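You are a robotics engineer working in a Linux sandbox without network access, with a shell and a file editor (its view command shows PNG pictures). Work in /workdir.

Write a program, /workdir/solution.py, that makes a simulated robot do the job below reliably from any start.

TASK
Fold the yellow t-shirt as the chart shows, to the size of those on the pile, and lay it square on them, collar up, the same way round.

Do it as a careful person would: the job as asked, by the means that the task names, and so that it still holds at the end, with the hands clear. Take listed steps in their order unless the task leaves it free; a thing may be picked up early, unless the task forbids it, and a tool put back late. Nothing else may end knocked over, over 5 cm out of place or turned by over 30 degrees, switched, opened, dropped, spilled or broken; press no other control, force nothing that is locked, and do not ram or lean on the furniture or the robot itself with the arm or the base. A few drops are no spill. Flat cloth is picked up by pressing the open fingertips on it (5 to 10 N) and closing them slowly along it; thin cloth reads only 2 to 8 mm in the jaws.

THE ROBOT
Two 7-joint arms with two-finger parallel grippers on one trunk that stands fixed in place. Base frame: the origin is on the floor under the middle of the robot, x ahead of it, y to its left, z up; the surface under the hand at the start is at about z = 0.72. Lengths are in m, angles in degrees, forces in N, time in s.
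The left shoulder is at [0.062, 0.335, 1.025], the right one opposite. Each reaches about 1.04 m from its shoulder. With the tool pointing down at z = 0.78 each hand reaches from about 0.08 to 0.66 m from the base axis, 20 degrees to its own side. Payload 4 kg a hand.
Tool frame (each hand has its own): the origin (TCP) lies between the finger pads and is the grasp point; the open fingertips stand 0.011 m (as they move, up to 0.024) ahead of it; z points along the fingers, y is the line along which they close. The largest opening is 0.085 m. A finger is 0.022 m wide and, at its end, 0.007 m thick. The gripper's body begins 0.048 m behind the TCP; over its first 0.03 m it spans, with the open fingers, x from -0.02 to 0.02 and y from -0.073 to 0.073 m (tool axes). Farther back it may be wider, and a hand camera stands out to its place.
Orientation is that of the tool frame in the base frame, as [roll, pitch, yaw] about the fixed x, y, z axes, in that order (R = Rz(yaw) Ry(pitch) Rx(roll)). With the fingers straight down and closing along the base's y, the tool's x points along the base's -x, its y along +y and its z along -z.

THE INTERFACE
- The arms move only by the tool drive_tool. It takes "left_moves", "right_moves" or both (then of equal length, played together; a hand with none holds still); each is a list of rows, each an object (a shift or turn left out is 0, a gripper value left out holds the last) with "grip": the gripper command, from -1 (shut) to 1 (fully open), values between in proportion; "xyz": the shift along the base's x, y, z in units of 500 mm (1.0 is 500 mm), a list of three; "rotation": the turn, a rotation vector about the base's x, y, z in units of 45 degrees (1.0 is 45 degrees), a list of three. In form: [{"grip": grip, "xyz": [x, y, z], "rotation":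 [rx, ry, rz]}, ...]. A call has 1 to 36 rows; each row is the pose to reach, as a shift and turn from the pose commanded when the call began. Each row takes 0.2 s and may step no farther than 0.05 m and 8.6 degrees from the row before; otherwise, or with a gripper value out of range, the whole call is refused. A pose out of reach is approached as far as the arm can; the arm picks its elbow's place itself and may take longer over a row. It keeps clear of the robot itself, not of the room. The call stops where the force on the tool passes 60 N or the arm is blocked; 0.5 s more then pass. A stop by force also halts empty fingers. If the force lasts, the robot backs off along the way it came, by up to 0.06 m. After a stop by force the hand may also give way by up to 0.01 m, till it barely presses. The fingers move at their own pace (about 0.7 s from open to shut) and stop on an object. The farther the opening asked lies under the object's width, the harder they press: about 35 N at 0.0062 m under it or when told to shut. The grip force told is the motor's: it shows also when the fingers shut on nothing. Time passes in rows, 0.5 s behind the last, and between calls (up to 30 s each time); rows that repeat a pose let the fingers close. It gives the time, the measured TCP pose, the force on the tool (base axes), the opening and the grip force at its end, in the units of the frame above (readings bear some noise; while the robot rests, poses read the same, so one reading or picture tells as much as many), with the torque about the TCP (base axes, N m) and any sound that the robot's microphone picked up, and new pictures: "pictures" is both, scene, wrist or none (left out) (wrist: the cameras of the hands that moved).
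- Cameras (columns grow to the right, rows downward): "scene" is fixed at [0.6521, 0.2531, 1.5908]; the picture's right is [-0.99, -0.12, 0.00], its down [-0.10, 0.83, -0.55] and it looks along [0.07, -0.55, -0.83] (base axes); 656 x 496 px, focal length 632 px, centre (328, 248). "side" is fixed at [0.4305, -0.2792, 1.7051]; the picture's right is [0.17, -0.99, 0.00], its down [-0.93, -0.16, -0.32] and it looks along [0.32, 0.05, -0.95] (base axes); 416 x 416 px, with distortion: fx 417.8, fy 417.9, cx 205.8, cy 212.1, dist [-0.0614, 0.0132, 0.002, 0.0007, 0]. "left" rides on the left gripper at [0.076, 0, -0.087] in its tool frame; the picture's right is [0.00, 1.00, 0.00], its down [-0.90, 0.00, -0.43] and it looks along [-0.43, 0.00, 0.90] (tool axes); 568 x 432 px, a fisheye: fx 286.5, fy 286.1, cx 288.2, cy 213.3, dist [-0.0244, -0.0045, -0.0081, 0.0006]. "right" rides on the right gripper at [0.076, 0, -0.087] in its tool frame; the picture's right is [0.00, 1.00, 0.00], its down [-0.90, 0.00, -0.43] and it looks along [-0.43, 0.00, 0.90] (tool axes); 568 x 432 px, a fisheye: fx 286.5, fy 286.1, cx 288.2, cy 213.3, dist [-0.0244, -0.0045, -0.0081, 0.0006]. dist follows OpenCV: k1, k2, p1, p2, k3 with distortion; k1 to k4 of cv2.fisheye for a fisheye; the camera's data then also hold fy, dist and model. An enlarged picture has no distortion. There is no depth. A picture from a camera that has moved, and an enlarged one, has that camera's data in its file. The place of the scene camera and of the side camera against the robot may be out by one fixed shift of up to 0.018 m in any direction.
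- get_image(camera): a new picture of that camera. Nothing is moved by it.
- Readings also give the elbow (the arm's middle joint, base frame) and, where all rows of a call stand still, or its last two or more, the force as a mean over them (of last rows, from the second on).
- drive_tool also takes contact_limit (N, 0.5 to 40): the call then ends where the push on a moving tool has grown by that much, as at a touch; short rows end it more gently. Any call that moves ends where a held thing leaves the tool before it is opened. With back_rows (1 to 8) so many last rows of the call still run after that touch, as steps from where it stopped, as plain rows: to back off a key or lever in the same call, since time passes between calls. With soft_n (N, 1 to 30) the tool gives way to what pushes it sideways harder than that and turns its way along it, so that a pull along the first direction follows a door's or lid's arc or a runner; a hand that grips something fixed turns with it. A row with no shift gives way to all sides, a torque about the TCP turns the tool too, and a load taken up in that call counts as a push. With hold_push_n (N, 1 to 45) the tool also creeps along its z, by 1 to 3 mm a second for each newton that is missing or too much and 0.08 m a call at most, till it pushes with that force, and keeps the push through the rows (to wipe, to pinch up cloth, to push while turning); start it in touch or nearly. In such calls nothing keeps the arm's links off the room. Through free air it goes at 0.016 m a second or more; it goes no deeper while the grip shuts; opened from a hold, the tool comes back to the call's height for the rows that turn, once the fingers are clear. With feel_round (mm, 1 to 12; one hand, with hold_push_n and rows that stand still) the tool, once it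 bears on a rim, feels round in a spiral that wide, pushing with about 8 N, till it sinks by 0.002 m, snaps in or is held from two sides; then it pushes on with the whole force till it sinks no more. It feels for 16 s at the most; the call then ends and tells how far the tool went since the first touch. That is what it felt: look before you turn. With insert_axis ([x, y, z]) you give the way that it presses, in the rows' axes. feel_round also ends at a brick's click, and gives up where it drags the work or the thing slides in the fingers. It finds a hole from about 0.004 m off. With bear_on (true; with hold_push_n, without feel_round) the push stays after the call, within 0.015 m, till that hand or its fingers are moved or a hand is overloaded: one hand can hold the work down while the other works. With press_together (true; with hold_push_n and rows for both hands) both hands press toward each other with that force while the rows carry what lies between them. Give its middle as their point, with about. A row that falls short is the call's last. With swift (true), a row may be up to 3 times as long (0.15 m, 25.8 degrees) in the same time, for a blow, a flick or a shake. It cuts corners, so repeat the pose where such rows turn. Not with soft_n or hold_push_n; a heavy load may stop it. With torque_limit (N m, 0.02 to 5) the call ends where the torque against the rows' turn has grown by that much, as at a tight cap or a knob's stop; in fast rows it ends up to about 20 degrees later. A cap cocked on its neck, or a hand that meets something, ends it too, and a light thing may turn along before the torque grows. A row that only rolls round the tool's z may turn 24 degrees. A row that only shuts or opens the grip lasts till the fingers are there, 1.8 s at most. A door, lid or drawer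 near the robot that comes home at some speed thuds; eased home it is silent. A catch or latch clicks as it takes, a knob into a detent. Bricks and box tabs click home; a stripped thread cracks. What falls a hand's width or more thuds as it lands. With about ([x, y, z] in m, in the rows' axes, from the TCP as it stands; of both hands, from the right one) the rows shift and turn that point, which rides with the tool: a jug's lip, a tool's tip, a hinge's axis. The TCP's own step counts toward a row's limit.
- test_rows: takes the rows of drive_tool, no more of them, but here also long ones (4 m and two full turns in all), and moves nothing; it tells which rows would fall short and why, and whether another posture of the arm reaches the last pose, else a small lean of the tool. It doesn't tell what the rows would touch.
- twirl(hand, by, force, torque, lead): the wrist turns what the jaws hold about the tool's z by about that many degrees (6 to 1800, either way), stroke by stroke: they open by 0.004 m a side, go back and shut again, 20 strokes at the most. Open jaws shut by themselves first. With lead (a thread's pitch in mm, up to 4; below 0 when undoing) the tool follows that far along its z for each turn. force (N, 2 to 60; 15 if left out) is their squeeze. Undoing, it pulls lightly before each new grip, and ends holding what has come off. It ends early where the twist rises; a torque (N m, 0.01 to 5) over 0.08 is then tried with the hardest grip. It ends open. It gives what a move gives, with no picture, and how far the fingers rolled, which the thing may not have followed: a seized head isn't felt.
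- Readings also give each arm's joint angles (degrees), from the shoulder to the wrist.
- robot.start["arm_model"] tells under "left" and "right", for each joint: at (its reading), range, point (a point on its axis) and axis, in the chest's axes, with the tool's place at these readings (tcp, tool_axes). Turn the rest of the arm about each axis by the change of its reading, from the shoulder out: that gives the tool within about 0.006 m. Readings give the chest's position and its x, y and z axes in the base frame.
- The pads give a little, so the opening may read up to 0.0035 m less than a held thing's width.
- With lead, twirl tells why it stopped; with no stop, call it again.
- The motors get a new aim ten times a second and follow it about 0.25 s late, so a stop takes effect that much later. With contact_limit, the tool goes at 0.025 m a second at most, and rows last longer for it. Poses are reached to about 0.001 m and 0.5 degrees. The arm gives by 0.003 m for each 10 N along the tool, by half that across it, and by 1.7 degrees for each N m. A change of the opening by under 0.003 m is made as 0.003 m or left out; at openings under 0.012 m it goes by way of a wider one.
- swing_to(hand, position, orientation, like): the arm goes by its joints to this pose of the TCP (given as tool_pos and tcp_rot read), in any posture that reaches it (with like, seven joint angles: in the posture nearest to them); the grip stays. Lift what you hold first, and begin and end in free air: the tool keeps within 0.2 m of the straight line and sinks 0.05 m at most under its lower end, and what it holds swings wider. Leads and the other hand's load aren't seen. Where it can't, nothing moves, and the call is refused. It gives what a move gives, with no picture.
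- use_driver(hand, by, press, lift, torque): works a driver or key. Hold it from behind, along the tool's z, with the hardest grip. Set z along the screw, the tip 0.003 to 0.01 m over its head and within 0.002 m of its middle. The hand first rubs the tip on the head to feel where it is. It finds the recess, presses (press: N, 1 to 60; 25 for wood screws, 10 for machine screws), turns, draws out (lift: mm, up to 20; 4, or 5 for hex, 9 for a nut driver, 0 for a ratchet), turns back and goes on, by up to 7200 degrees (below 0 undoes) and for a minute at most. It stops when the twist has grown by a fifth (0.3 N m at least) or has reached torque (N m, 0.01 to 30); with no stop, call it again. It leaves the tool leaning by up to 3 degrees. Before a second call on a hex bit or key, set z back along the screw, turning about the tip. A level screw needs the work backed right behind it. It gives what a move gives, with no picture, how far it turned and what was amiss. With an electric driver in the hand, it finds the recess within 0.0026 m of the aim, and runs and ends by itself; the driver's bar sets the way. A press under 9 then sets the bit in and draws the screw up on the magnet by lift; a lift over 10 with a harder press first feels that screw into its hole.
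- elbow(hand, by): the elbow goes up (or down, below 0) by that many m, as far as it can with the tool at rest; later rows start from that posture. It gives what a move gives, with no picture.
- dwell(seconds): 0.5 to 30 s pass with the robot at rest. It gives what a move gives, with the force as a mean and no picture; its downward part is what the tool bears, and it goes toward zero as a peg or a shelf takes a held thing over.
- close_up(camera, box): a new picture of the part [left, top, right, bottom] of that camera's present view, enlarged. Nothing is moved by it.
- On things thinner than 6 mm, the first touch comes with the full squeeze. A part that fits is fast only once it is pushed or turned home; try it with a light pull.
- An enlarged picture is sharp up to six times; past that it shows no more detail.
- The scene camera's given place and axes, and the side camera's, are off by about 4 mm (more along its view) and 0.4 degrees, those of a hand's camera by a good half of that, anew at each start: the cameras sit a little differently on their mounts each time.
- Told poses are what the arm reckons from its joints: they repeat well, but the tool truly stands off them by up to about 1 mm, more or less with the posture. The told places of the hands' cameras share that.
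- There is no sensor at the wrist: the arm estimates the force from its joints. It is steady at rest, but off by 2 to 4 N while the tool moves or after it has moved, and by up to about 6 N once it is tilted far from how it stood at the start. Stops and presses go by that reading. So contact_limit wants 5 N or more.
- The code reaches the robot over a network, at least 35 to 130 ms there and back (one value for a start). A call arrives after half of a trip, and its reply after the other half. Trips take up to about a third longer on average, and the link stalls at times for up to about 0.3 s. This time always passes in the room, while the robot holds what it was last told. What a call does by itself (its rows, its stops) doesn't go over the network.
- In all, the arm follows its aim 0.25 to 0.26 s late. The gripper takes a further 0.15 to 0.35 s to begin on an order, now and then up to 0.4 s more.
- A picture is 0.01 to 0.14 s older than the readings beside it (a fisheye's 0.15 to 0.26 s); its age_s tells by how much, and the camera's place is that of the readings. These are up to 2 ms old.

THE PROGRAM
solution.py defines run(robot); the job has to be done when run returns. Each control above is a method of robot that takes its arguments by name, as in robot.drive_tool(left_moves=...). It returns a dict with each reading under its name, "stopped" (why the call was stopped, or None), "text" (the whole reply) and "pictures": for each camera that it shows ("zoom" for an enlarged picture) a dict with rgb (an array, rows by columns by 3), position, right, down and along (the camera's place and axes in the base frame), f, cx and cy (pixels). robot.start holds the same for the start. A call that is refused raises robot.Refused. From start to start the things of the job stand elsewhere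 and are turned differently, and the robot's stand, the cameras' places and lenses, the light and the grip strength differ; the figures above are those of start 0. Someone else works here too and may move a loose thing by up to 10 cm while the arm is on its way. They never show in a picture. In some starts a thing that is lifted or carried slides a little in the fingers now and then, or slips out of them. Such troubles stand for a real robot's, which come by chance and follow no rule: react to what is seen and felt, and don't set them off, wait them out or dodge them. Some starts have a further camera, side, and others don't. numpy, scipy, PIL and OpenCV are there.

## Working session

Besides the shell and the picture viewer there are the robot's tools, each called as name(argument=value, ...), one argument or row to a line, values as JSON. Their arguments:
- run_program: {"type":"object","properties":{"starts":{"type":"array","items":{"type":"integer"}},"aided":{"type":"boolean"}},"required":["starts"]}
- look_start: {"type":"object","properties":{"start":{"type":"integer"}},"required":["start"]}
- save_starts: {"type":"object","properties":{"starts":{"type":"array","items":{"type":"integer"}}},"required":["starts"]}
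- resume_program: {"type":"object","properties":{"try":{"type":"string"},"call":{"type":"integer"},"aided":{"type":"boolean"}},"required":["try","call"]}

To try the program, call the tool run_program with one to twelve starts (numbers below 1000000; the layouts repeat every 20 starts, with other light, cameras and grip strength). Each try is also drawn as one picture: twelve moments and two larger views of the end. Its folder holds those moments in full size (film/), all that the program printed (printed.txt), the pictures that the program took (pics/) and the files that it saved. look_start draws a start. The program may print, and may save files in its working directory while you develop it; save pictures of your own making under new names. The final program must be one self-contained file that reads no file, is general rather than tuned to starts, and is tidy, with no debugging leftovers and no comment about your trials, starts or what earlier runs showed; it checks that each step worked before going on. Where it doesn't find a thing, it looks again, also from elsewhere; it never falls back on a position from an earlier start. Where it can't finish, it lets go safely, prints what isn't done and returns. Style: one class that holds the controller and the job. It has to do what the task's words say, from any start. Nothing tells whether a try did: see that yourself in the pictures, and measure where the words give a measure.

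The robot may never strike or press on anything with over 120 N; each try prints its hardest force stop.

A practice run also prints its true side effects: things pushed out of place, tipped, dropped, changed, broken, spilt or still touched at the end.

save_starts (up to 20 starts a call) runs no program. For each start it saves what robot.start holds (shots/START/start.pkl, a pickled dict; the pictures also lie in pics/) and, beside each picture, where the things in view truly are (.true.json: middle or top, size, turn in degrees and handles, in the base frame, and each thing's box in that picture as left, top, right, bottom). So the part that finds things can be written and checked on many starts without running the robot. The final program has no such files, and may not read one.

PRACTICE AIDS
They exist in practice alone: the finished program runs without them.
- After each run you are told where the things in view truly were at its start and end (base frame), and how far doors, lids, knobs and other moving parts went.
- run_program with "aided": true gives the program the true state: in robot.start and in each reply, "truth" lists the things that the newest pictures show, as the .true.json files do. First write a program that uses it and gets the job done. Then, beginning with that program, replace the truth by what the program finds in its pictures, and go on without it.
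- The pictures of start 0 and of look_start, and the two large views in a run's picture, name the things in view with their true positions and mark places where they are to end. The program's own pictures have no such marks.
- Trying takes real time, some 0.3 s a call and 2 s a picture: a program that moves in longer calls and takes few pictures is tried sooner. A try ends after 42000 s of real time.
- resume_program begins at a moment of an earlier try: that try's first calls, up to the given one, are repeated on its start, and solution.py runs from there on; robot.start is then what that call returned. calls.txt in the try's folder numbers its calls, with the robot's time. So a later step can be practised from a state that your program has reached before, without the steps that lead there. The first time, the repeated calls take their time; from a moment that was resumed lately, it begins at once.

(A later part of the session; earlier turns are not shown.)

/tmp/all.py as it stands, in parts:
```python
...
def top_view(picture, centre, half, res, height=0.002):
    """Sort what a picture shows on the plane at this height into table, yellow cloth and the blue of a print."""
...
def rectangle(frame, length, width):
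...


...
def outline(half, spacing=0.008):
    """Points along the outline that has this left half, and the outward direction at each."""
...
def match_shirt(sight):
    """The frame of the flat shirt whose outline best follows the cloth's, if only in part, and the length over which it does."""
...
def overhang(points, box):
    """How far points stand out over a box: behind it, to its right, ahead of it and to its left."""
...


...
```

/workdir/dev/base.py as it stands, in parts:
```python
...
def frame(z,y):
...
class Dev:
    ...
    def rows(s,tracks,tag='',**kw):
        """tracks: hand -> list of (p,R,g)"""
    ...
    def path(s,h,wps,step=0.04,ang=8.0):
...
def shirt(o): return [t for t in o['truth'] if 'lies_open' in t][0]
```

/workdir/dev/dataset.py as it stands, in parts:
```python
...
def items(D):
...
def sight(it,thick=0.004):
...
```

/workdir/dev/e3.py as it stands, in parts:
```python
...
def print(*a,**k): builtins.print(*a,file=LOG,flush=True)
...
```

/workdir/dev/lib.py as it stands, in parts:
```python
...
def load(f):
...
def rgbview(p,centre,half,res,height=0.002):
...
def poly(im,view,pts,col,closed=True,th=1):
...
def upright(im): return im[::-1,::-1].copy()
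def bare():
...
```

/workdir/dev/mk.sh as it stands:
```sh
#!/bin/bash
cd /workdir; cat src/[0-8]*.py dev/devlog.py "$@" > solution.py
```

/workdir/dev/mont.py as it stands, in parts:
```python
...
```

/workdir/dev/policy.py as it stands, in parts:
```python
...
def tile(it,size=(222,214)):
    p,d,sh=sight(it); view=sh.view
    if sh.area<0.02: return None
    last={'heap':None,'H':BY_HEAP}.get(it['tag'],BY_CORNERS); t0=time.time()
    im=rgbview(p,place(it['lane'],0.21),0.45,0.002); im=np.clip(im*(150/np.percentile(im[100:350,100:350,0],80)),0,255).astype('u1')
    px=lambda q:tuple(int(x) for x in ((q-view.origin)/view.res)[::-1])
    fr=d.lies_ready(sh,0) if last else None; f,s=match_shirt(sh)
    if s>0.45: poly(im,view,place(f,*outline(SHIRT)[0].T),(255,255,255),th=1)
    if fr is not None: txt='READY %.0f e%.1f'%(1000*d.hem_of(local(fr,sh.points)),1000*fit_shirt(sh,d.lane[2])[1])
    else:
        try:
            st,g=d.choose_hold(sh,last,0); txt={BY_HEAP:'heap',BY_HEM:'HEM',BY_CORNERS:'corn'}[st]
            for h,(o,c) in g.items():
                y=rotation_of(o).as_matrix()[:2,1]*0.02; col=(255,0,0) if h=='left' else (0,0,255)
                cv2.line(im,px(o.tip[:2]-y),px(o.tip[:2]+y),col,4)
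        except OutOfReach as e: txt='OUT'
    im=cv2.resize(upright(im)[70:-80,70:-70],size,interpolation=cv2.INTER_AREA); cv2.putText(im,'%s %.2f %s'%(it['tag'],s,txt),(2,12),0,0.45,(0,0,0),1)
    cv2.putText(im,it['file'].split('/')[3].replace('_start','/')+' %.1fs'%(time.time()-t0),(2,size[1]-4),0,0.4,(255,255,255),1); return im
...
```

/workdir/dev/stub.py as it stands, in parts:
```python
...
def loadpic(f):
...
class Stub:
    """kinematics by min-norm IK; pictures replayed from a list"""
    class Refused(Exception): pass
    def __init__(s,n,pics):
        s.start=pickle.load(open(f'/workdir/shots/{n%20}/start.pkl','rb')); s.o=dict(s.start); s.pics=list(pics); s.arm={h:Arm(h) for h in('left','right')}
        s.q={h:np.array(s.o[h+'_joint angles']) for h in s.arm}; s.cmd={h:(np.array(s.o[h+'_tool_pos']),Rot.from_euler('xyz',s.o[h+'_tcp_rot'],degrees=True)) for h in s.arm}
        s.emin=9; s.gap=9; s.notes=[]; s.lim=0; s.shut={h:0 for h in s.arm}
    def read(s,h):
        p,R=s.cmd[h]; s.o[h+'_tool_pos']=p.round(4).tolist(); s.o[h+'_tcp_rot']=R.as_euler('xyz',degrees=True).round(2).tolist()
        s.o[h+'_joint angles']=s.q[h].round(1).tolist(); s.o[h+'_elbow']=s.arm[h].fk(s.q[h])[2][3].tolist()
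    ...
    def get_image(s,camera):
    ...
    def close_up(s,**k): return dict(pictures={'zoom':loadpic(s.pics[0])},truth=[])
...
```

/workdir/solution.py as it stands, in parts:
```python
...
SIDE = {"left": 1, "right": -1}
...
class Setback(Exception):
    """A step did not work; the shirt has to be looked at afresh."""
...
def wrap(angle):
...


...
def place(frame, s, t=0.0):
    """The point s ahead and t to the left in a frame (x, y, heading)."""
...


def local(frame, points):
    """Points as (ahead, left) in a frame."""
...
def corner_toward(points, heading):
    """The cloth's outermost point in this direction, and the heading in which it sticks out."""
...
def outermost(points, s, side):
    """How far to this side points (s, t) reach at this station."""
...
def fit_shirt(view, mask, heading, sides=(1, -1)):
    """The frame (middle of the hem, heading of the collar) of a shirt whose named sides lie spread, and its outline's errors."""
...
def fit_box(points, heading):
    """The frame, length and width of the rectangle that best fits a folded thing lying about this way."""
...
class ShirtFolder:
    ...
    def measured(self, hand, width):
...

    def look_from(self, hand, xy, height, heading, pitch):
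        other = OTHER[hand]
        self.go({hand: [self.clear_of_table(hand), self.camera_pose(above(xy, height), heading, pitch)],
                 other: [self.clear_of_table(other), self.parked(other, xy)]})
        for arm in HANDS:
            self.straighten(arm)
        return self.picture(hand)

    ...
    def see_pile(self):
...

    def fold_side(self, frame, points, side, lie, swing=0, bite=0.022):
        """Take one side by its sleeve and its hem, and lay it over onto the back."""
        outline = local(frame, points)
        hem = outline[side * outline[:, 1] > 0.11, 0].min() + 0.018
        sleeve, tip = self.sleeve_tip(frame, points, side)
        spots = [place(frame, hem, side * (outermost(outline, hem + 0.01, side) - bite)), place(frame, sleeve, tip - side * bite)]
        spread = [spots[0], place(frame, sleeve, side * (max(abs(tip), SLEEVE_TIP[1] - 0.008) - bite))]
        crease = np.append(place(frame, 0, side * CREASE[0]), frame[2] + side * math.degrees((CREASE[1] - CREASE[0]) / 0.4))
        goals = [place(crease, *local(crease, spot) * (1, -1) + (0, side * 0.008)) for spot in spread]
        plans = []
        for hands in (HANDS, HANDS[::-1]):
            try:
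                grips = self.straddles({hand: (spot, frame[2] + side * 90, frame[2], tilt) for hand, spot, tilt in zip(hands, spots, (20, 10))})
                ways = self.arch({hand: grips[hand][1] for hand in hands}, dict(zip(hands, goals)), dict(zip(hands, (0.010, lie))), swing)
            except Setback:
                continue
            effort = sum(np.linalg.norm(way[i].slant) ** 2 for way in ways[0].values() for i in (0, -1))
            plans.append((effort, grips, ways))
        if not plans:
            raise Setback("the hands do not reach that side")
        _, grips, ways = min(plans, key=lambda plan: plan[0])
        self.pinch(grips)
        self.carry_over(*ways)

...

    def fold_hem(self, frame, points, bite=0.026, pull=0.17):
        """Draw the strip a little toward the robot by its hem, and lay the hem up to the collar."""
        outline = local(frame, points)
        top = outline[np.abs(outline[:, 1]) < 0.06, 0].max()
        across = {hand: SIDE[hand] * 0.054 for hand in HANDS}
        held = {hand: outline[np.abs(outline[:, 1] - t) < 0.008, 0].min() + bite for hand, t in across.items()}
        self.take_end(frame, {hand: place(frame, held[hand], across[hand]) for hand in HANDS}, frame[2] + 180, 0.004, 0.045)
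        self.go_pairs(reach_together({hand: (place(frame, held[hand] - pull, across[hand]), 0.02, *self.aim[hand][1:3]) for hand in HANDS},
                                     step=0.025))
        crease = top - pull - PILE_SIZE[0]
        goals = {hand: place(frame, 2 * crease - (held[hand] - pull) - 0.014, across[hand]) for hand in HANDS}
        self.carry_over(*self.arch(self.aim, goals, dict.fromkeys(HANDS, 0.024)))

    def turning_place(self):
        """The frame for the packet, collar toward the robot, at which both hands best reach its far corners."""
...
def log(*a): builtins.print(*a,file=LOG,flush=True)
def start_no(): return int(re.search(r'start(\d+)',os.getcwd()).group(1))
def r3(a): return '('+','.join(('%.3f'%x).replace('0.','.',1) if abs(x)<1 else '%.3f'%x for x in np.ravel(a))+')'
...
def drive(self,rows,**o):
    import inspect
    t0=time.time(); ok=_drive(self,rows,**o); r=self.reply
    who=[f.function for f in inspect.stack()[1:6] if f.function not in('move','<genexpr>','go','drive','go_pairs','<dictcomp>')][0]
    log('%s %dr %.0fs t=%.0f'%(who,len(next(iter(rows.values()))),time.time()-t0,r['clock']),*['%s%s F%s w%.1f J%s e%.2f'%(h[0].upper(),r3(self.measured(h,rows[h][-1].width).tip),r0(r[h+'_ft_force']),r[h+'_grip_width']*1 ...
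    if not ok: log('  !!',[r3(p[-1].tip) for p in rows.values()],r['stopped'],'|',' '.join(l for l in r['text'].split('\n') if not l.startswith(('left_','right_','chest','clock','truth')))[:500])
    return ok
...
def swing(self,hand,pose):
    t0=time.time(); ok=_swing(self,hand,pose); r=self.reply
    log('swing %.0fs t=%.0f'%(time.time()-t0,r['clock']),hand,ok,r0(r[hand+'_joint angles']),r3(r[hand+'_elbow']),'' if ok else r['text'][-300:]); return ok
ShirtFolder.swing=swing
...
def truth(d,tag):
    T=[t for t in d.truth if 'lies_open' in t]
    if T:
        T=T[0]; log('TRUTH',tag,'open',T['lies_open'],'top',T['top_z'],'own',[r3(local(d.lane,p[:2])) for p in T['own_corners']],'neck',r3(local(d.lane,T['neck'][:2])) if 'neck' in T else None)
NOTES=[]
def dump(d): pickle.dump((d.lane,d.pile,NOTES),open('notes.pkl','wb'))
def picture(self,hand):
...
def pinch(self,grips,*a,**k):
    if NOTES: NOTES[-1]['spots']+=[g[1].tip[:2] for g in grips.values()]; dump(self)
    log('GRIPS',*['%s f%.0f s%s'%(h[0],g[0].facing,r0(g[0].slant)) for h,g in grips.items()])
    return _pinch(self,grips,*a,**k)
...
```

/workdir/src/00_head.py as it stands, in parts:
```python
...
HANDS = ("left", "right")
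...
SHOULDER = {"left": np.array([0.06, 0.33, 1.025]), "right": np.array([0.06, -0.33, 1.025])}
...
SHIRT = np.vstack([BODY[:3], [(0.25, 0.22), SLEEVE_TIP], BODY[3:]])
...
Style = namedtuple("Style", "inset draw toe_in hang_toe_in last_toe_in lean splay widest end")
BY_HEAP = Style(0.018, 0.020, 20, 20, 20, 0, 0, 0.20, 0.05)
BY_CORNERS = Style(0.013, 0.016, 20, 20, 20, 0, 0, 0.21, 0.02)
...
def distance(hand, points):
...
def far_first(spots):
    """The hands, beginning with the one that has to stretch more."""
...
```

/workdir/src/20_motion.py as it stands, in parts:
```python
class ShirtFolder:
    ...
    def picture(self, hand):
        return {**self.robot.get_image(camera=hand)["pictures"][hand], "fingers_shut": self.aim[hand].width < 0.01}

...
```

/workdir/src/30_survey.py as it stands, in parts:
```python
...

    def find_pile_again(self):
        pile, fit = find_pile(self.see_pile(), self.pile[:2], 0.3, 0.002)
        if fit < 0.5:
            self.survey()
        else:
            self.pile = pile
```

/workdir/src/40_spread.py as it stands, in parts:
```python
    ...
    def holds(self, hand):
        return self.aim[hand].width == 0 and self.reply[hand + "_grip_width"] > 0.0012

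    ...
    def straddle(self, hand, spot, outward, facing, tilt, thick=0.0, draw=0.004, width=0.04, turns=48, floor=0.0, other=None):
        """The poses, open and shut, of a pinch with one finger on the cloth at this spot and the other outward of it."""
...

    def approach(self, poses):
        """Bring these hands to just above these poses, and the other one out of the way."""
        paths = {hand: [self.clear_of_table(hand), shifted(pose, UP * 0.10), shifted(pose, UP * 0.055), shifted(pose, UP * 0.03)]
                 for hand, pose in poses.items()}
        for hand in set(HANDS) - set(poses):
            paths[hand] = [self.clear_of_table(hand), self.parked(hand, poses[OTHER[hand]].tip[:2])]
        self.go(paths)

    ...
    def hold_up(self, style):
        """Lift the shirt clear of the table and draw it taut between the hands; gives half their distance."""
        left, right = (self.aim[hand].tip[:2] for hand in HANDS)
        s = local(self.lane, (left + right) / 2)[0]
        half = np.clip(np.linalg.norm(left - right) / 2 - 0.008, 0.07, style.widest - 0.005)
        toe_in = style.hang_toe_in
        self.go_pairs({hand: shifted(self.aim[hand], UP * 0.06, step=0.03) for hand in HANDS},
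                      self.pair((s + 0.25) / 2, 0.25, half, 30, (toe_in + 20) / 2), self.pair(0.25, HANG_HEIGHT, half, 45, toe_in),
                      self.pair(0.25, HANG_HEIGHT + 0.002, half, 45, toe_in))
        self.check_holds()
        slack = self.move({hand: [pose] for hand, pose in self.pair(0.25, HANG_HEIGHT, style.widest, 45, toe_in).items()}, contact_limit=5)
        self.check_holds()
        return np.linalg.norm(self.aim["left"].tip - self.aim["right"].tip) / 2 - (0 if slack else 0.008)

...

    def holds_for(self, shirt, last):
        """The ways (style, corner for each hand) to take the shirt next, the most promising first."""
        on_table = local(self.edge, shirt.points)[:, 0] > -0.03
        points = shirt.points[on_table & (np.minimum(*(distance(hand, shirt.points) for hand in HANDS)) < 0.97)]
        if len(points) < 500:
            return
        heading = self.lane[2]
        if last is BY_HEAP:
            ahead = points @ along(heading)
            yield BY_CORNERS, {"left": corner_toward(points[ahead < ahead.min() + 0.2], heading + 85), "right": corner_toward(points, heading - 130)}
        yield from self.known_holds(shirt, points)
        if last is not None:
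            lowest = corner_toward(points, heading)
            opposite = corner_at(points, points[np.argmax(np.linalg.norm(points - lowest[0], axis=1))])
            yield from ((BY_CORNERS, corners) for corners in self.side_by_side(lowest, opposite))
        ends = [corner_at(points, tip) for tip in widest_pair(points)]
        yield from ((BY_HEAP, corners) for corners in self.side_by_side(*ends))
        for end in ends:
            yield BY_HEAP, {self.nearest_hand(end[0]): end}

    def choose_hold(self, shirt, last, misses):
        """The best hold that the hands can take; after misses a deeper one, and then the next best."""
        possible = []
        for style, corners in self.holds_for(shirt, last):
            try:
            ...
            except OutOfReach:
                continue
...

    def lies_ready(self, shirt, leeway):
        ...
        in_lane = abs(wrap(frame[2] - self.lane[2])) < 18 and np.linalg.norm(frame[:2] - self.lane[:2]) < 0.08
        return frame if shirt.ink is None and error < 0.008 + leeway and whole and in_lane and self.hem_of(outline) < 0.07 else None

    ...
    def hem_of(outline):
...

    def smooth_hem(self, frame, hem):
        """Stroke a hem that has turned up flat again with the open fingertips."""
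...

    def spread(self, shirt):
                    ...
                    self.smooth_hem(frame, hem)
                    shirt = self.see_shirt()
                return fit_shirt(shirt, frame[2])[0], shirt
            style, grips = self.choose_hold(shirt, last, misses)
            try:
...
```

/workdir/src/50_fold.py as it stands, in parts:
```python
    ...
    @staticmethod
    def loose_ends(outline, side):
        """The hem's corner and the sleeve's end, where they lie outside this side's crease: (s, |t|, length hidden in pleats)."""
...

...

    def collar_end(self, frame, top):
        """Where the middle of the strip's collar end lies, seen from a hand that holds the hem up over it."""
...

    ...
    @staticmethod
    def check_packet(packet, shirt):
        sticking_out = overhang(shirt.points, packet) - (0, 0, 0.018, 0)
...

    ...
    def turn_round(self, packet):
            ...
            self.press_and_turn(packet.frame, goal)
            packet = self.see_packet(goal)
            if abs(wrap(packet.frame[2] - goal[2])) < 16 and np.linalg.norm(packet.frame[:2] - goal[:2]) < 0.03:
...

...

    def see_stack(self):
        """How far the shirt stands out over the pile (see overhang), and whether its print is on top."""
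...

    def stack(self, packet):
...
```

View /tmp/a.png

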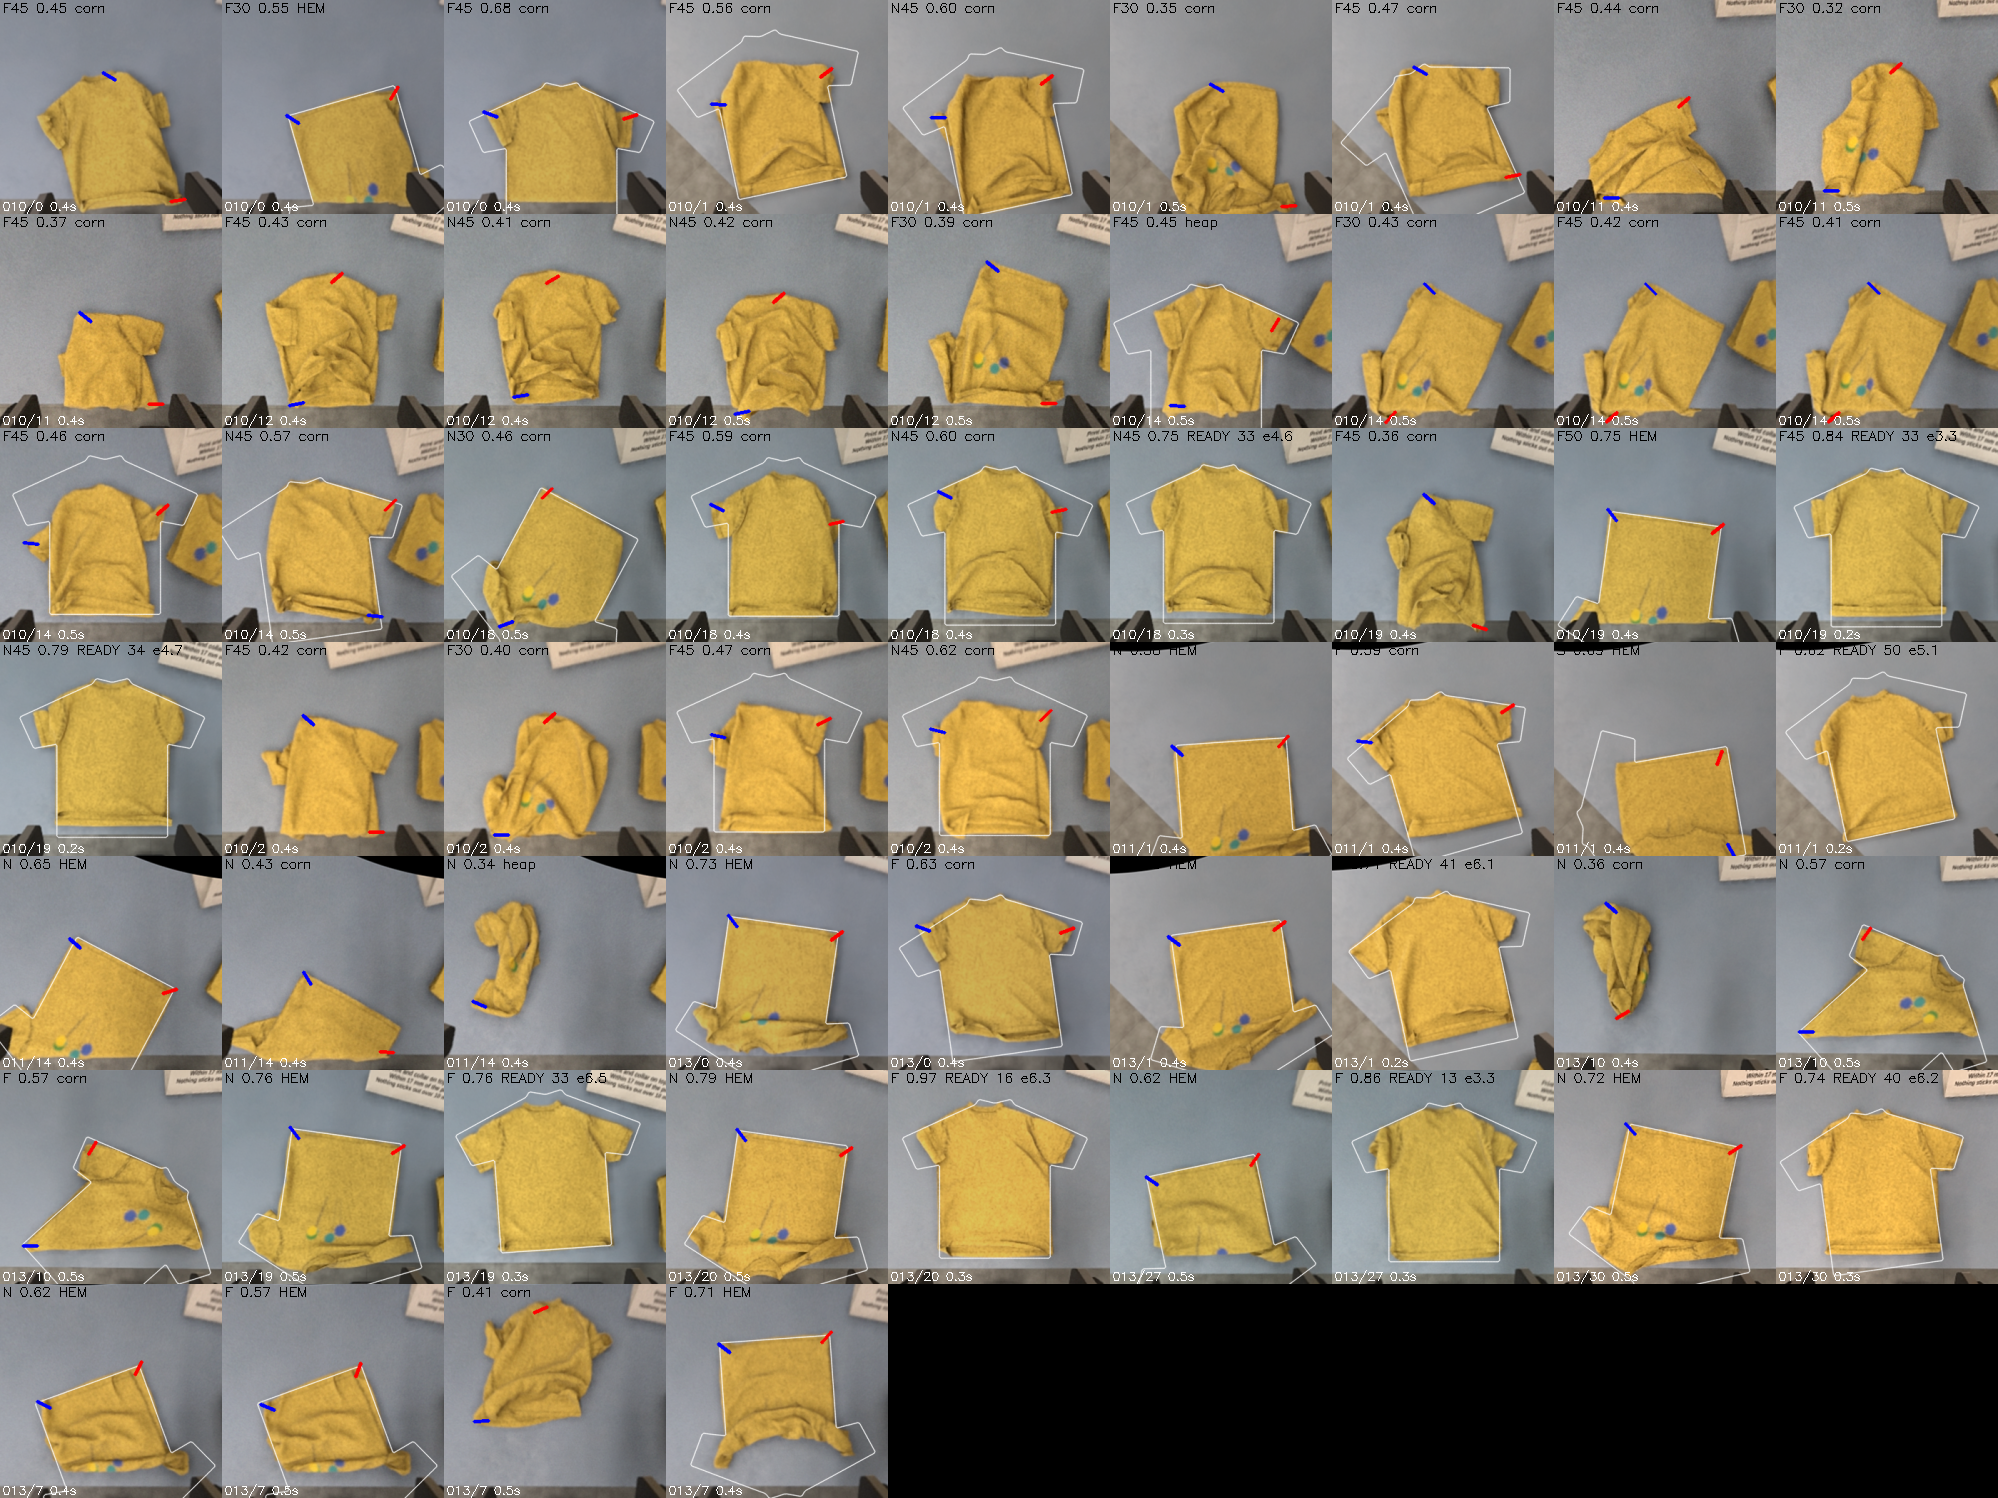

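```bash
cd /workdir; python3 - <<'E'
p='/workdir/src/40_spread.py'; s=open(p).read()
s=s.replace('def holds_for(self, shirt, last):','def holds_for(self, shirt, last, lay):')
s=s.replace('''        if last is not None:
            lowest = corner_toward(points, heading)
''','''        if last is not None:
            far = {hand: corner_toward(points, heading + side * 60) for hand, side in SIDE.items()}
            if lay % 4 and np.linalg.norm(far["left"][0] - far["right"][0]) > 0.2:
                yield BY_CORNERS, far
            lowest = corner_toward(points, heading)
''')
s=s.replace('def choose_hold(self, shirt, last, misses):','def choose_hold(self, shirt, last, lay, misses):')
s=s.replace('self.holds_for(shirt, last):','self.holds_for(shirt, last, lay):').replace('self.choose_hold(shirt, last, misses)','self.choose_hold(shirt, last, lay, misses)')
s=s.replace('self.hem_of(outline) < 0.07','self.hem_of(outline) < 0.048')
open(p,'w').write(s)
p='/workdir/dev/policy.py'; s=open(p).read().replace('choose_hold(sh,last,0)','choose_hold(sh,last,1,0)'); open(p,'w').write(s)
E
cat > dev/devlog.py <<'E'


# ---------------- dev ----------------
import builtins,time,os,re,pickle,inspect,traceback
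LOG=open('log.txt','w'); T0=time.time(); CAP=[80*60]; NOTES=[]
class TimeUp(Exception): pass
def log(*a): builtins.print(*a,file=LOG,flush=True)
def start_no(): return int(re.search(r'start(\d+)',os.getcwd()).group(1))
def r3(a): return '('+','.join(('%.3f'%x).replace('0.','.',1) if abs(x)<1 else '%.3f'%x for x in np.ravel(a))+')'
def r0(a): return '('+','.join('%.0f'%x for x in np.ravel(a))+')'
def wrapm(name):
    def deco(f):
        old=getattr(ShirtFolder,name); static=isinstance(inspect.getattr_static(ShirtFolder,name),staticmethod)
        setattr(ShirtFolder,name,staticmethod(lambda *a,**k:f(old,*a,**k)) if static else (lambda *a,**k:f(old,*a,**k))); return f
    return deco
def caller(skip=()):
    f=inspect.currentframe().f_back
    while f.f_code.co_name in('<lambda>','<genexpr>','<dictcomp>','move','go','drive','go_pairs','_',*skip): f=f.f_back
    return f.f_code.co_name
def dump(d): pickle.dump((d.lane,d.pile,NOTES),open('notes.pkl','wb'))
@wrapm('drive')
def _(old,self,rows,**o):
    if time.time()-T0>CAP[0]: raise TimeUp()
    t0=time.time(); ok=old(self,rows,**o); r=self.reply; who=caller()
    if who not in('look_from','approach','survey') or not ok: self.did=who if who in('smooth_hem','let_go') else getattr(self,'did','')
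    log(' %s %dr %.0fs t=%.0f'%(who,len(next(iter(rows.values()))),time.time()-t0,r['clock']),*['%s%s F%s w%.1f J%s'%(h[0].upper(),r3(self.measured(h,rows[h][-1].width).tip),r0(r[h+'_ft_force']),r[h+'_grip_width']*1000,r0(r[h+'_joint angles'])) for h in rows])
    if not ok and not(o and 'changed by as much' in (r['stopped'] or '')): log('  !!',[r3(p[-1].tip) for p in rows.values()],r['stopped'],'|',' '.join(l for l in r['text'].split('\n') if not l.startswith(('left_','right_','chest','clock','truth')))[:300])
    return ok
@wrapm('swing')
def _(old,self,hand,pose):
    t0=time.time(); ok=old(self,hand,pose); r=self.reply
    log(' swing %.0fs t=%.0f'%(time.time()-t0,r['clock']),hand,ok,r0(r[hand+'_joint angles']),'' if ok else r['text'][-300:]); return ok
def picture(self,hand):
    o=self.robot.get_image(camera=hand); self.truth=o.get('truth',[]); self.cam=hand; return {**o['pictures'][hand],'fingers_shut':self.aim[hand].width<0.01}
ShirtFolder.picture=picture
def note(d,tag,box=(149,0,429,280),frame=None):
    T=[t for t in getattr(d,'truth',[]) if 'lies_open' in t]; F=d.lane if frame is None else frame
    if T:
        T=T[0]; log('TRUTH',tag,'open',T['lies_open'],'top',T['top_z'],'own',[r3(local(d.lane,p[:2])) for p in T['own_corners']],'neck',r3(local(d.lane,T['neck'][:2])) if 'neck' in T else None)
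        if frame is not None: log('STACK',tag,'centre',r3(local(d.pile,T['centre'][:2])),'corners',[r3(local(d.pile,p[:2])) for p in T['corners']],'neck',r3(local(d.pile,T['neck'][:2])),{k:v for k,v in T.items() if k not in('name','centre','corners','own_corners','neck','box')},[(r3(local(d.pile,t['centre'][:2])),round(wrap(t['yaw']+90-d.pile[2]))) for t in d.truth if t['name'].startswith('folded')])
    else: log('TRUTH',tag,'open 0 top 0 own',['(0,0)']*4,'neck (0,0)')
    d.robot.close_up(camera=d.cam,box=list(box)); NOTES.append(dict(tag=tag,spots=[],frame=F if frame is None else np.append(place(frame,-0.2),frame[2]))); dump(d)
@wrapm('survey')
def _(old,d):
    old(d); log('PILE',r3(d.pile),'EDGE',r3(d.edge),'LANE',r3(d.lane),r3(d.margins),'SHIRT',r3(d.shirt_at)); d.did='heap'
@wrapm('see_shirt')
def _(old,d,*a,**k):
    s=old(d,*a,**k); who=caller(); note(d,d.did if who in('spread','work') else {'fold_side':'side','fold':'hem','see_packet':'yaw'}.get(who,who)); return s
@wrapm('collar_end')
def _(old,d,frame,top):
    c=old(d,frame,top); log('COLLAR',r3(local(frame,c)-(top,0))); return c
@wrapm('choose_hold')
def _(old,d,shirt,last,lay,misses):
    st,g=old(d,shirt,last,lay,misses); d.did='H' if st is BY_HEAP else 'F' if st is BY_HEM else 'N'; log('HOLD',d.did,'lay',lay,'misses',misses,'match %.2f area %.3f'%(match_shirt(shirt)[1],shirt.area)); return st,g
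@wrapm('hold_up')
def _(old,d,st):
    a=np.linalg.norm(d.aim['left'].tip-d.aim['right'].tip)/2; h=old(d,st); log('HALF %.3f -> %.3f'%(a,h)); return h
@wrapm('lies_ready')
def _(old,d,shirt,lee):
    f=old(d,shirt,lee); fr,e=fit_shirt(shirt,d.lane[2])
    if e<0.015: log('FIT',f is not None,r3(local(d.lane,fr[:2])),'%.0f'%(fr[2]-d.lane[2]),'err %.4f hem %.3f'%(e,d.hem_of(local(fr,shirt.points))))
    return f
@wrapm('pinch')
def _(old,self,grips,*a,**k):
    if NOTES: NOTES[-1]['spots']+=[g[1].tip[:2] for g in grips.values()]; dump(self)
    log('GRIPS',*['%s f%.0f s%s'%(h[0],g[0].facing,r0(g[0].slant)) for h,g in grips.items()]); return old(self,grips,*a,**k)
@wrapm('loose_ends')
def _(old,P,side):
    e=old(P,side); log('EDGES',side,[r0([1000*outermost(P,s,k) for s in np.arange(0.02,0.43,0.04)]) for k in(1,-1)],r3(e),'hem %.3f'%ShirtFolder.hem_of(P)); return e
@wrapm('fold_hem')
def _(old,d,frame,shirt,*a):
    b=fit_box(shirt.points,frame[2]); log('STRIP',r3(local(d.lane,frame[:2])),'%.0f'%(frame[2]-d.lane[2]),r3(b[1:])); return old(d,frame,shirt,*a)
@wrapm('check_packet')
def _(old,p,shirt):
    log('PACKET',r3(p.frame),r3(p[1:]),'over',r0(1000*overhang(shirt.points,p)))
    try: old(p,shirt)
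    except Setback:
        if STRICT[0] or p.length>0.26 or p.width>0.23: raise
STRICT=[False]
@wrapm('see_stack')
def _(old,d):
    o=old(d); log('OVER',r0(1000*o[0]),o[1]); note(d,'end',(174,40,404,270),d.pile); return o
@wrapm('find_pile_again')
def _(old,d):
    old(d); log('PILE2',r3(d.pile))
_init=Setback.__init__
def _i(self,*a):
    _init(self,*a)
    if not isinstance(self,OutOfReach): log('SETBACK',*a)
Setback.__init__=_i
@wrapm('let_go')
def _(old,d):
    import sys; e=sys.exc_info()[1]
    if isinstance(e,OutOfReach): log('SETBACK reach',e,[f.name for f in traceback.extract_tb(e.__traceback__) if f.name[0] not in '<_'])
    old(d)
_run=run
def run(robot):
    try: setup(robot); _run(robot); log('END %.0f min'%((time.time()-T0)/60))
    except TimeUp: log('TIMEUP')
    except Exception: log(traceback.format_exc()); print('EXC')
E
cat > dev/e9.py <<'E'

def setup(robot):
    global BY_HEM
    V={0:Style(0.022,0.004,45,90,130,0,40,0.17,0.025),1:Style(0.022,0.004,45,90,130,0,40,0.146,0.025),
       2:Style(0.024,0.004,45,90,100,45,30,0.145,0.025),3:Style(0.022,0.004,45,90,130,40,40,0.17,0.025)}
    BY_HEM=V[{22:0,23:1,26:2,29:3,31:0,32:1,37:2,38:3}.get(start_no(),start_no()%4)]
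E
cat > dev/dry.py <<'E'
import sys,glob; sys.path.insert(0,'/workdir/dev')
from stub import *
import dataset as ds
def recorded(run):
    I=[i for i in pickle.load(open('/tmp/items.pkl','rb')) if run+'/' in i['file']]; out={}
    for it in I:
        sh=ds.sight(it)[2]; out[it['tag']]=(ds.local(it['lane'],sh.points),None if sh.ink is None else ds.local(it['lane'],sh.ink))
    return out
REC=recorded(os.environ.get('REC','013_start19'))
def survey_pics(n):
    D=[d for r in('013','011','010','009','008') for k in (n%20,n%20+20) for d in glob.glob(f'/workdir/runs/{r}_start{k}')][0]
    P=sorted(f for f in glob.glob(D+'/pics/*.png') if '000_' not in f and 'zoom' not in f and 'scene' not in f)
    return P[:2] if '008_' in D else P[:4]
def synth(n,g):
    SF=g['ShirtFolder']; place=g['place']; k=[0]; P=[loadpic(f) for f in survey_pics(n)]; mt=SF.map_table; heap=[]
    so=g['sight_of']
    def map_table(self,pics):
        g['sight_of']=lambda v,c:(heap.append(so(v,c)),heap[-1])[1]; ok=mt(self,P); g['sight_of']=so; return ok
    SF.map_table=map_table
    def mk(pts,ink,middle):
        o=np.asarray(middle)-0.45; m=np.zeros((451,451),bool); ij=np.round((pts-o)/0.002).astype(int).clip(0,450); m[ij[:,0],ij[:,1]]=1; m=g['morph'](m,cv2.MORPH_CLOSE,3)
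        return so(g['View'](o,0.002,m|True,~m,m,m&False),m)._replace(ink=ink)
    def box(l,w): return np.stack(np.meshgrid(np.arange(-l/2,l/2,0.001),np.arange(-w/2,w/2,0.001)),-1).reshape(-1,2)
    def shirt_in(self,p,middle,thick):
        k[0]+=1; L=self.lane
        def rec(tag,f=lambda P:P):
            P,ink=REC[tag]; return mk(place(L,*f(P).T),None if ink is None else place(L,*ink),middle)
        if k[0]==1: return mk(heap[-1].points,None,middle)
        if k[0]<=5: return rec('HNFF'[k[0]-2])
        fr=g['fit_shirt'](rec('F'),L[2])[0]; Q=g['local'](fr,rec('F').points)
        if k[0]==6: return mk(place(fr,*Q[Q[:,1]>-0.092].T),None,middle)
        if k[0] in(7,8): return mk(place(fr,*(Q[np.abs(Q[:,1])<0.092]-(0.17*(k[0]-7),0)).T),None,middle)
        if k[0]==9: return mk(place(fr,*(box(0.21,0.184)+(0.155,0)).T),None,middle)
        return mk(place(self.turning_place(),*box(0.21,0.184).T),None,middle)
    SF.shirt_in=shirt_in
    SF.find_pile_again=lambda self:self.see_pile(); SF.see_stack=lambda self:(self.see_pile(),(np.zeros(4),True))[1]
    g['MOST_FOLDINGS']=1
if __name__=='__main__':
  for n in map(int,sys.argv[1:]):
    os.makedirs(f'/tmp/x_start{n}',exist_ok=True); os.chdir(f'/tmp/x_start{n}'); g={}
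    exec(compile(open('/workdir/solution.py').read(),'solution.py','exec'),g); synth(n,g); r=Stub(n,survey_pics(n)[:1]); g['run'](r)
    print(n,'t %.0f emin %.2f gap %.3f at %.0f'%(r.o['clock'],r.emin,r.gap,r.gap_at),r.notes[:2],len(r.notes),[l.strip()[:150] for l in open('log.txt') if 'SETB' in l or 'Error' in l][:3],[l.split('LANE')[1][:52] for l in open('log.txt') if 'LANE' in l][:1],flush=True)
E
dev/mk.sh dev/e9.py; time python3 dev/dry.py 19; grep -v "^ " /tmp/x_start19/log.txt | grep -v TRUTH | cut -c1-200
```

```text
19 t 166 emin -0.62 gap -0.007 at 97 [] 0 [] [' (.505,.215,.000) (.063,.094,.141,.026,.025) SHIRT (']
PILE (.622,-.155,3.626) EDGE (.484,.292,.085) LANE (.505,.215,.000) (.063,.094,.141,.026,.025) SHIRT (.658,.213)
HOLD H lay 0 misses 0 match 0.34 area 0.038
GRIPS r f35 s(15,10) l f-5 s(10,-1)
HALF 0.119 -> 0.200
HOLD N lay 1 misses 0 match 0.36 area 0.106
GRIPS r f0 s(10,0) l f-40 s(8,-6)
HALF 0.175 -> 0.210
HOLD F lay 2 misses 0 match 0.76 area 0.128
GRIPS r f36 s(21,15) l f-54 s(22,-31)
HALF 0.135 -> 0.170
FIT True (-.017,-.011) 6 err 0.0065 hem 0.033
EDGES -1 ['(0,162,158,157,157,156,156,214,237,213,137)', '(0,156,156,158,158,160,192,220,237,182,94)'] (.048,.156,.000,.339,.237,.000) hem 0.033
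GRIPS l f6 s(36,4) r f6 s(38,4)
EDGES -1 ['(0,162,158,157,157,156,156,214,237,213,137)', '(0,92,92,92,91,91,91,91,91,91,92)'] () hem 0.033
EDGES 1 ['(0,160,156,154,154,153,153,211,233,210,129)', '(0,94,94,94,94,94,94,95,95,95,92)'] (.055,.158,.000,.353,.236,.001) hem 0.031
GRIPS r f14 s(43,11) l f6 s(16,2)
EDGES 1 ['(0,90,90,89,89,89,89,89,89,88,88)', '(0,94,94,94,94,94,94,95,95,95,92)'] () hem 0.031
STRIP (.218,.012) 7 (.405,.184)
GRIPS r f97 s(2,26) l f97 s(7,-13)
COLLAR (-.000,.000)
PACKET (.642,.219,3.595) (.211,.185) over (3,3,3,3)
PACKET (.636,.115,173.000) (.211,.185) over (3,3,3,3)
GRIPS r f75 s(-0,39) l f107 s(-1,-34)
END 0 min
real	0m5.456s
user	0m5.481s
sys	0m0.179s
```

```bash
cd /workdir; (python3 dev/dry.py 0 1 2 3 4 5 6 7 8 9 > /tmp/d1.txt 2>&1 & python3 dev/dry.py 10 11 12 13 14 15 16 17 18 > /tmp/d2.txt 2>&1; wait); cat /tmp/d1.txt /tmp/d2.txt
```

```text
0 t 165 emin -0.69 gap 0.017 at 106 [] 0 [] [' (.520,.000,.000) (.117,.157,.179,.045,.125) SHIRT (']
1 t 176 emin -0.71 gap 0.010 at 108 [] 0 [] [' (.575,-.310,16.000) (.058,.074,.021,.020,.087) SHIR']
Not done: the shirt is not folded and on the pile, because the right hand has no room to pinch the cloth.
2 t 142 emin -0.39 gap 0.035 at 96 [] 0 ["SETBACK reach the right hand has no room to pinch the cloth ['work', 'stack', 'turn_over', 'take_end', 'straddles', 'straddle']"] [' (.530,.285,.000) (.010,.038,.080,.007,.015) SHIRT (']
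3 t 178 emin -0.70 gap -0.009 at 107 [] 0 [] [' (.625,-.325,16.000) (.007,.023,-.021,-.025,.062) SH']
4 t 181 emin -0.70 gap 0.015 at 109 [] 0 [] [' (.575,-.300,16.000) (.062,.079,.029,.027,.134) SHIR']
5 t 174 emin -0.63 gap -0.003 at 69 [] 0 [] [' (.585,-.300,20.000) (.052,.089,.021,.021,.021) SHIR']
6 t 164 emin -0.62 gap 0.004 at 88 [] 0 [] [' (.535,.085,4.000) (.064,.102,.130,.051,.064) SHIRT ']
7 t 166 emin -0.69 gap 0.025 at 92 [] 0 [] [' (.530,.035,4.000) (.083,.123,.145,.045,.062) SHIRT ']
8 t 162 emin -0.51 gap -0.004 at 88 [] 0 [] [' (.525,.100,4.000) (.068,.106,.136,.043,.063) SHIRT ']
Not done: the shirt is not folded and on the pile, because the right hand has no room to pinch the cloth.
9 t 67 emin -0.32 gap 0.266 at 19 [] 0 ['SETBACK only one hand reaches the shirt', "SETBACK reach the right hand has no room to pinch the cloth ['work', 'spread', 'smooth_hem', 'straddles', 'straddle']"] [' (.540,.115,.000) (.068,.103,.138,.020,-.064) SHIRT ']
10 t 169 emin -0.67 gap -0.019 at 90 [] 0 [] [' (.515,.150,.000) (.079,.113,.153,.039,.061) SHIRT (']
Not done: the shirt is not folded and on the pile, because the right hand has no room to pinch the cloth.
11 t 151 emin -0.40 gap 0.009 at 104 [] 0 ["SETBACK reach the right hand has no room to pinch the cloth ['work', 'stack', 'turn_over', 'take_end', 'straddles', 'straddle']"] [' (.505,.265,.000) (.041,.070,.110,.028,.029) SHIRT (']
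12 t 163 emin -0.49 gap 0.049 at 111 [] 0 [] [' (.565,.225,-4.000) (.026,.056,.104,.029,.032) SHIRT']
13 t 178 emin -0.63 gap -0.017 at 106 [] 0 [] [' (.580,-.305,20.000) (.057,.094,.020,.020,.050) SHIR']
14 t 166 emin -0.33 gap 0.004 at 91 [] 0 [] [' (.475,.390,.000) (.003,.025,.016,.005,-.001) SHIRT ']
15 t 168 emin -0.36 gap 0.029 at 87 [] 0 [] [' (.480,.380,.000) (.005,.027,.023,.007,.002) SHIRT (']
Not done: the shirt is not folded and on the pile, because the right hand has no room to pinch the cloth.
16 t 145 emin -0.35 gap -0.013 at 91 [] 0 ["SETBACK reach the right hand has no room to pinch the cloth ['work', 'stack', 'turn_over', 'take_end', 'straddles', 'straddle']"] [' (.520,.145,.000) (.076,.111,.150,.044,-.059) SHIRT ']
Traceback (most recent call last):
  File "/workdir/dev/dry.py", line 41, in <module>
    exec(compile(open('/workdir/solution.py').read(),'solution.py','exec'),g); synth(n,g); r=Stub(n,survey_pics(n)[:1]); g['run'](r)
                                                                               ~~~~~^^^^^
  File "/workdir/dev/dry.py", line 15, in synth
    SF=g['ShirtFolder']; place=g['place']; k=[0]; P=[loadpic(f) for f in survey_pics(n)]; mt=SF.map_table; heap=[]
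                                                                         ~~~~~~~~~~~^^^
  File "/workdir/dev/dry.py", line 11, in survey_pics
    D=[d for r in('013','011','010','009','008') for k in (n%20,n%20+20) for d in glob.glob(f'/workdir/runs/{r}_start{k}')][0]
      ~~~~~~~~~~~~~~~~~~~~~~~~~~~~~~~~~~~~~~~~~~~~~~~~~~~~~~~~~~~~~~~~~~~~~~~~~~~~~~~~~~~~~~~~~~~~~~~~~~~~~~~~~~~~~~~~~~~~~^^^
IndexError: list index out of range
```

```bash
cd /workdir; cat > dev/maps.py <<'E'
import sys; sys.path.insert(0,'/workdir/dev')
from lib import *
def survey_pics(n):
    D=[d for r in('016','015','014','013','011','010','009','008') for k in (n%20,n%20+20,n%20+40) for d in glob.glob(f'/workdir/runs/{r}_start{k}')][0]
    P=sorted(f for f in glob.glob(D+'/pics/*.png') if '000_' not in f and 'zoom' not in f and 'scene' not in f)
    return P[:2] if '008_' in D else P[:4]
if __name__=='__main__':
    ims=[]
    for n in map(int,sys.argv[1:]):
        P=[load(f) for f in survey_pics(n)]; d=bare(); d.map_table(P); c,h,r=(0.6,0.0),0.95,0.004; im=None
        for p in P[::-1]:
            v=top_view(p,c,h,r); a=rgbview(p,c,h,r); im=a*v.seen[...,None] if im is None else np.where(v.seen[...,None]&(im.sum(2)==0)[...,None],a,im)
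        im=im.astype('u1').copy(); poly(im,v,place(d.lane,*outline(SHIRT)[0].T),(0,0,255)); poly(im,v,rectangle(d.turning_place(),0.22,0.18),(255,0,0))
        for hand in HANDS: cv2.circle(im,tuple(int(x) for x in ((SHOULDER[hand][:2]-v.origin)/r)[::-1]),int(0.98/r),(255,255,255),1)
        im=upright(im)[60:-110].copy(); cv2.putText(im,str(n),(5,20),0,0.7,(255,255,255),2); ims.append(im)
    while len(ims)%3: ims.append(ims[0]*0)
    cv2.imwrite('/tmp/a.png',np.vstack([np.hstack(ims[i:i+3]) for i in range(0,len(ims),3)]))
E
python3 dev/maps.py 2 9 11 14 15 16 3 12 18
```

```text
(no output)
```

View /tmp/a.png

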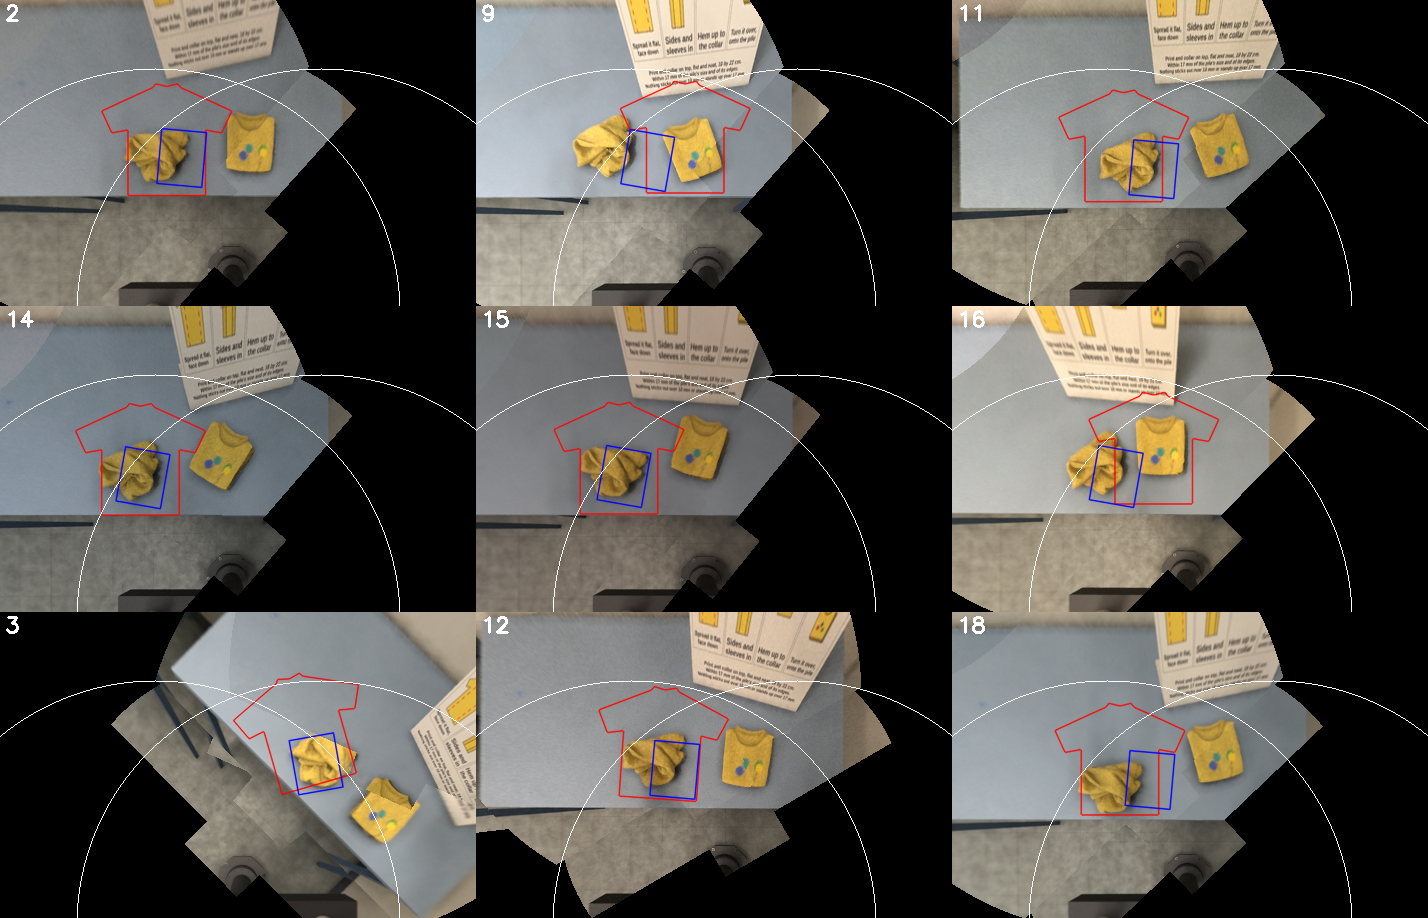

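```bash
cd /workdir; python3 - <<'E'
import sys; sys.path.insert(0,'/workdir/dev')
from maps import *
for n in (2,11,15,19):
    d=bare(); d.map_table([load(f) for f in survey_pics(n)]); g=d.turning_place(); ahead=np.append(g[:2],wrap(g[2]+180)); print(n,g,d.pile)
    spots={h:place(ahead,0.075,s*0.066) for h,s in SIDE.items()}; far=far_first(spots)[0]; print(far,{h:(spots[h],distance(h,spots[h])) for h in HANDS})
    other=None
    for h in far_first(spots):
        for o in ([None,other] if other else [None]):
            try: r=d.straddle(h,spots[h],ahead[2],ahead[2]-SIDE[far]*90,26 if h==far else -14,0.01,width=0.055,other=o); print(h,r[0].facing,r[0].slant); k=r[0]
            except OutOfReach as e: print(h,e)
        other=k
E
```

```text
2 [  0.68    0.225 175.   ] [ 0.725 -0.042 -2.349]
right {'left': (array([0.76 , 0.284]), np.float64(0.7019618061844425)), 'right': (array([0.749, 0.153]), np.float64(0.8412385760116575))}
right the right hand has no room to pinch the clothTraceback (most recent call last):
  File "<stdin>", line 11, in <module>
NameError: name 'k' is not defined
```

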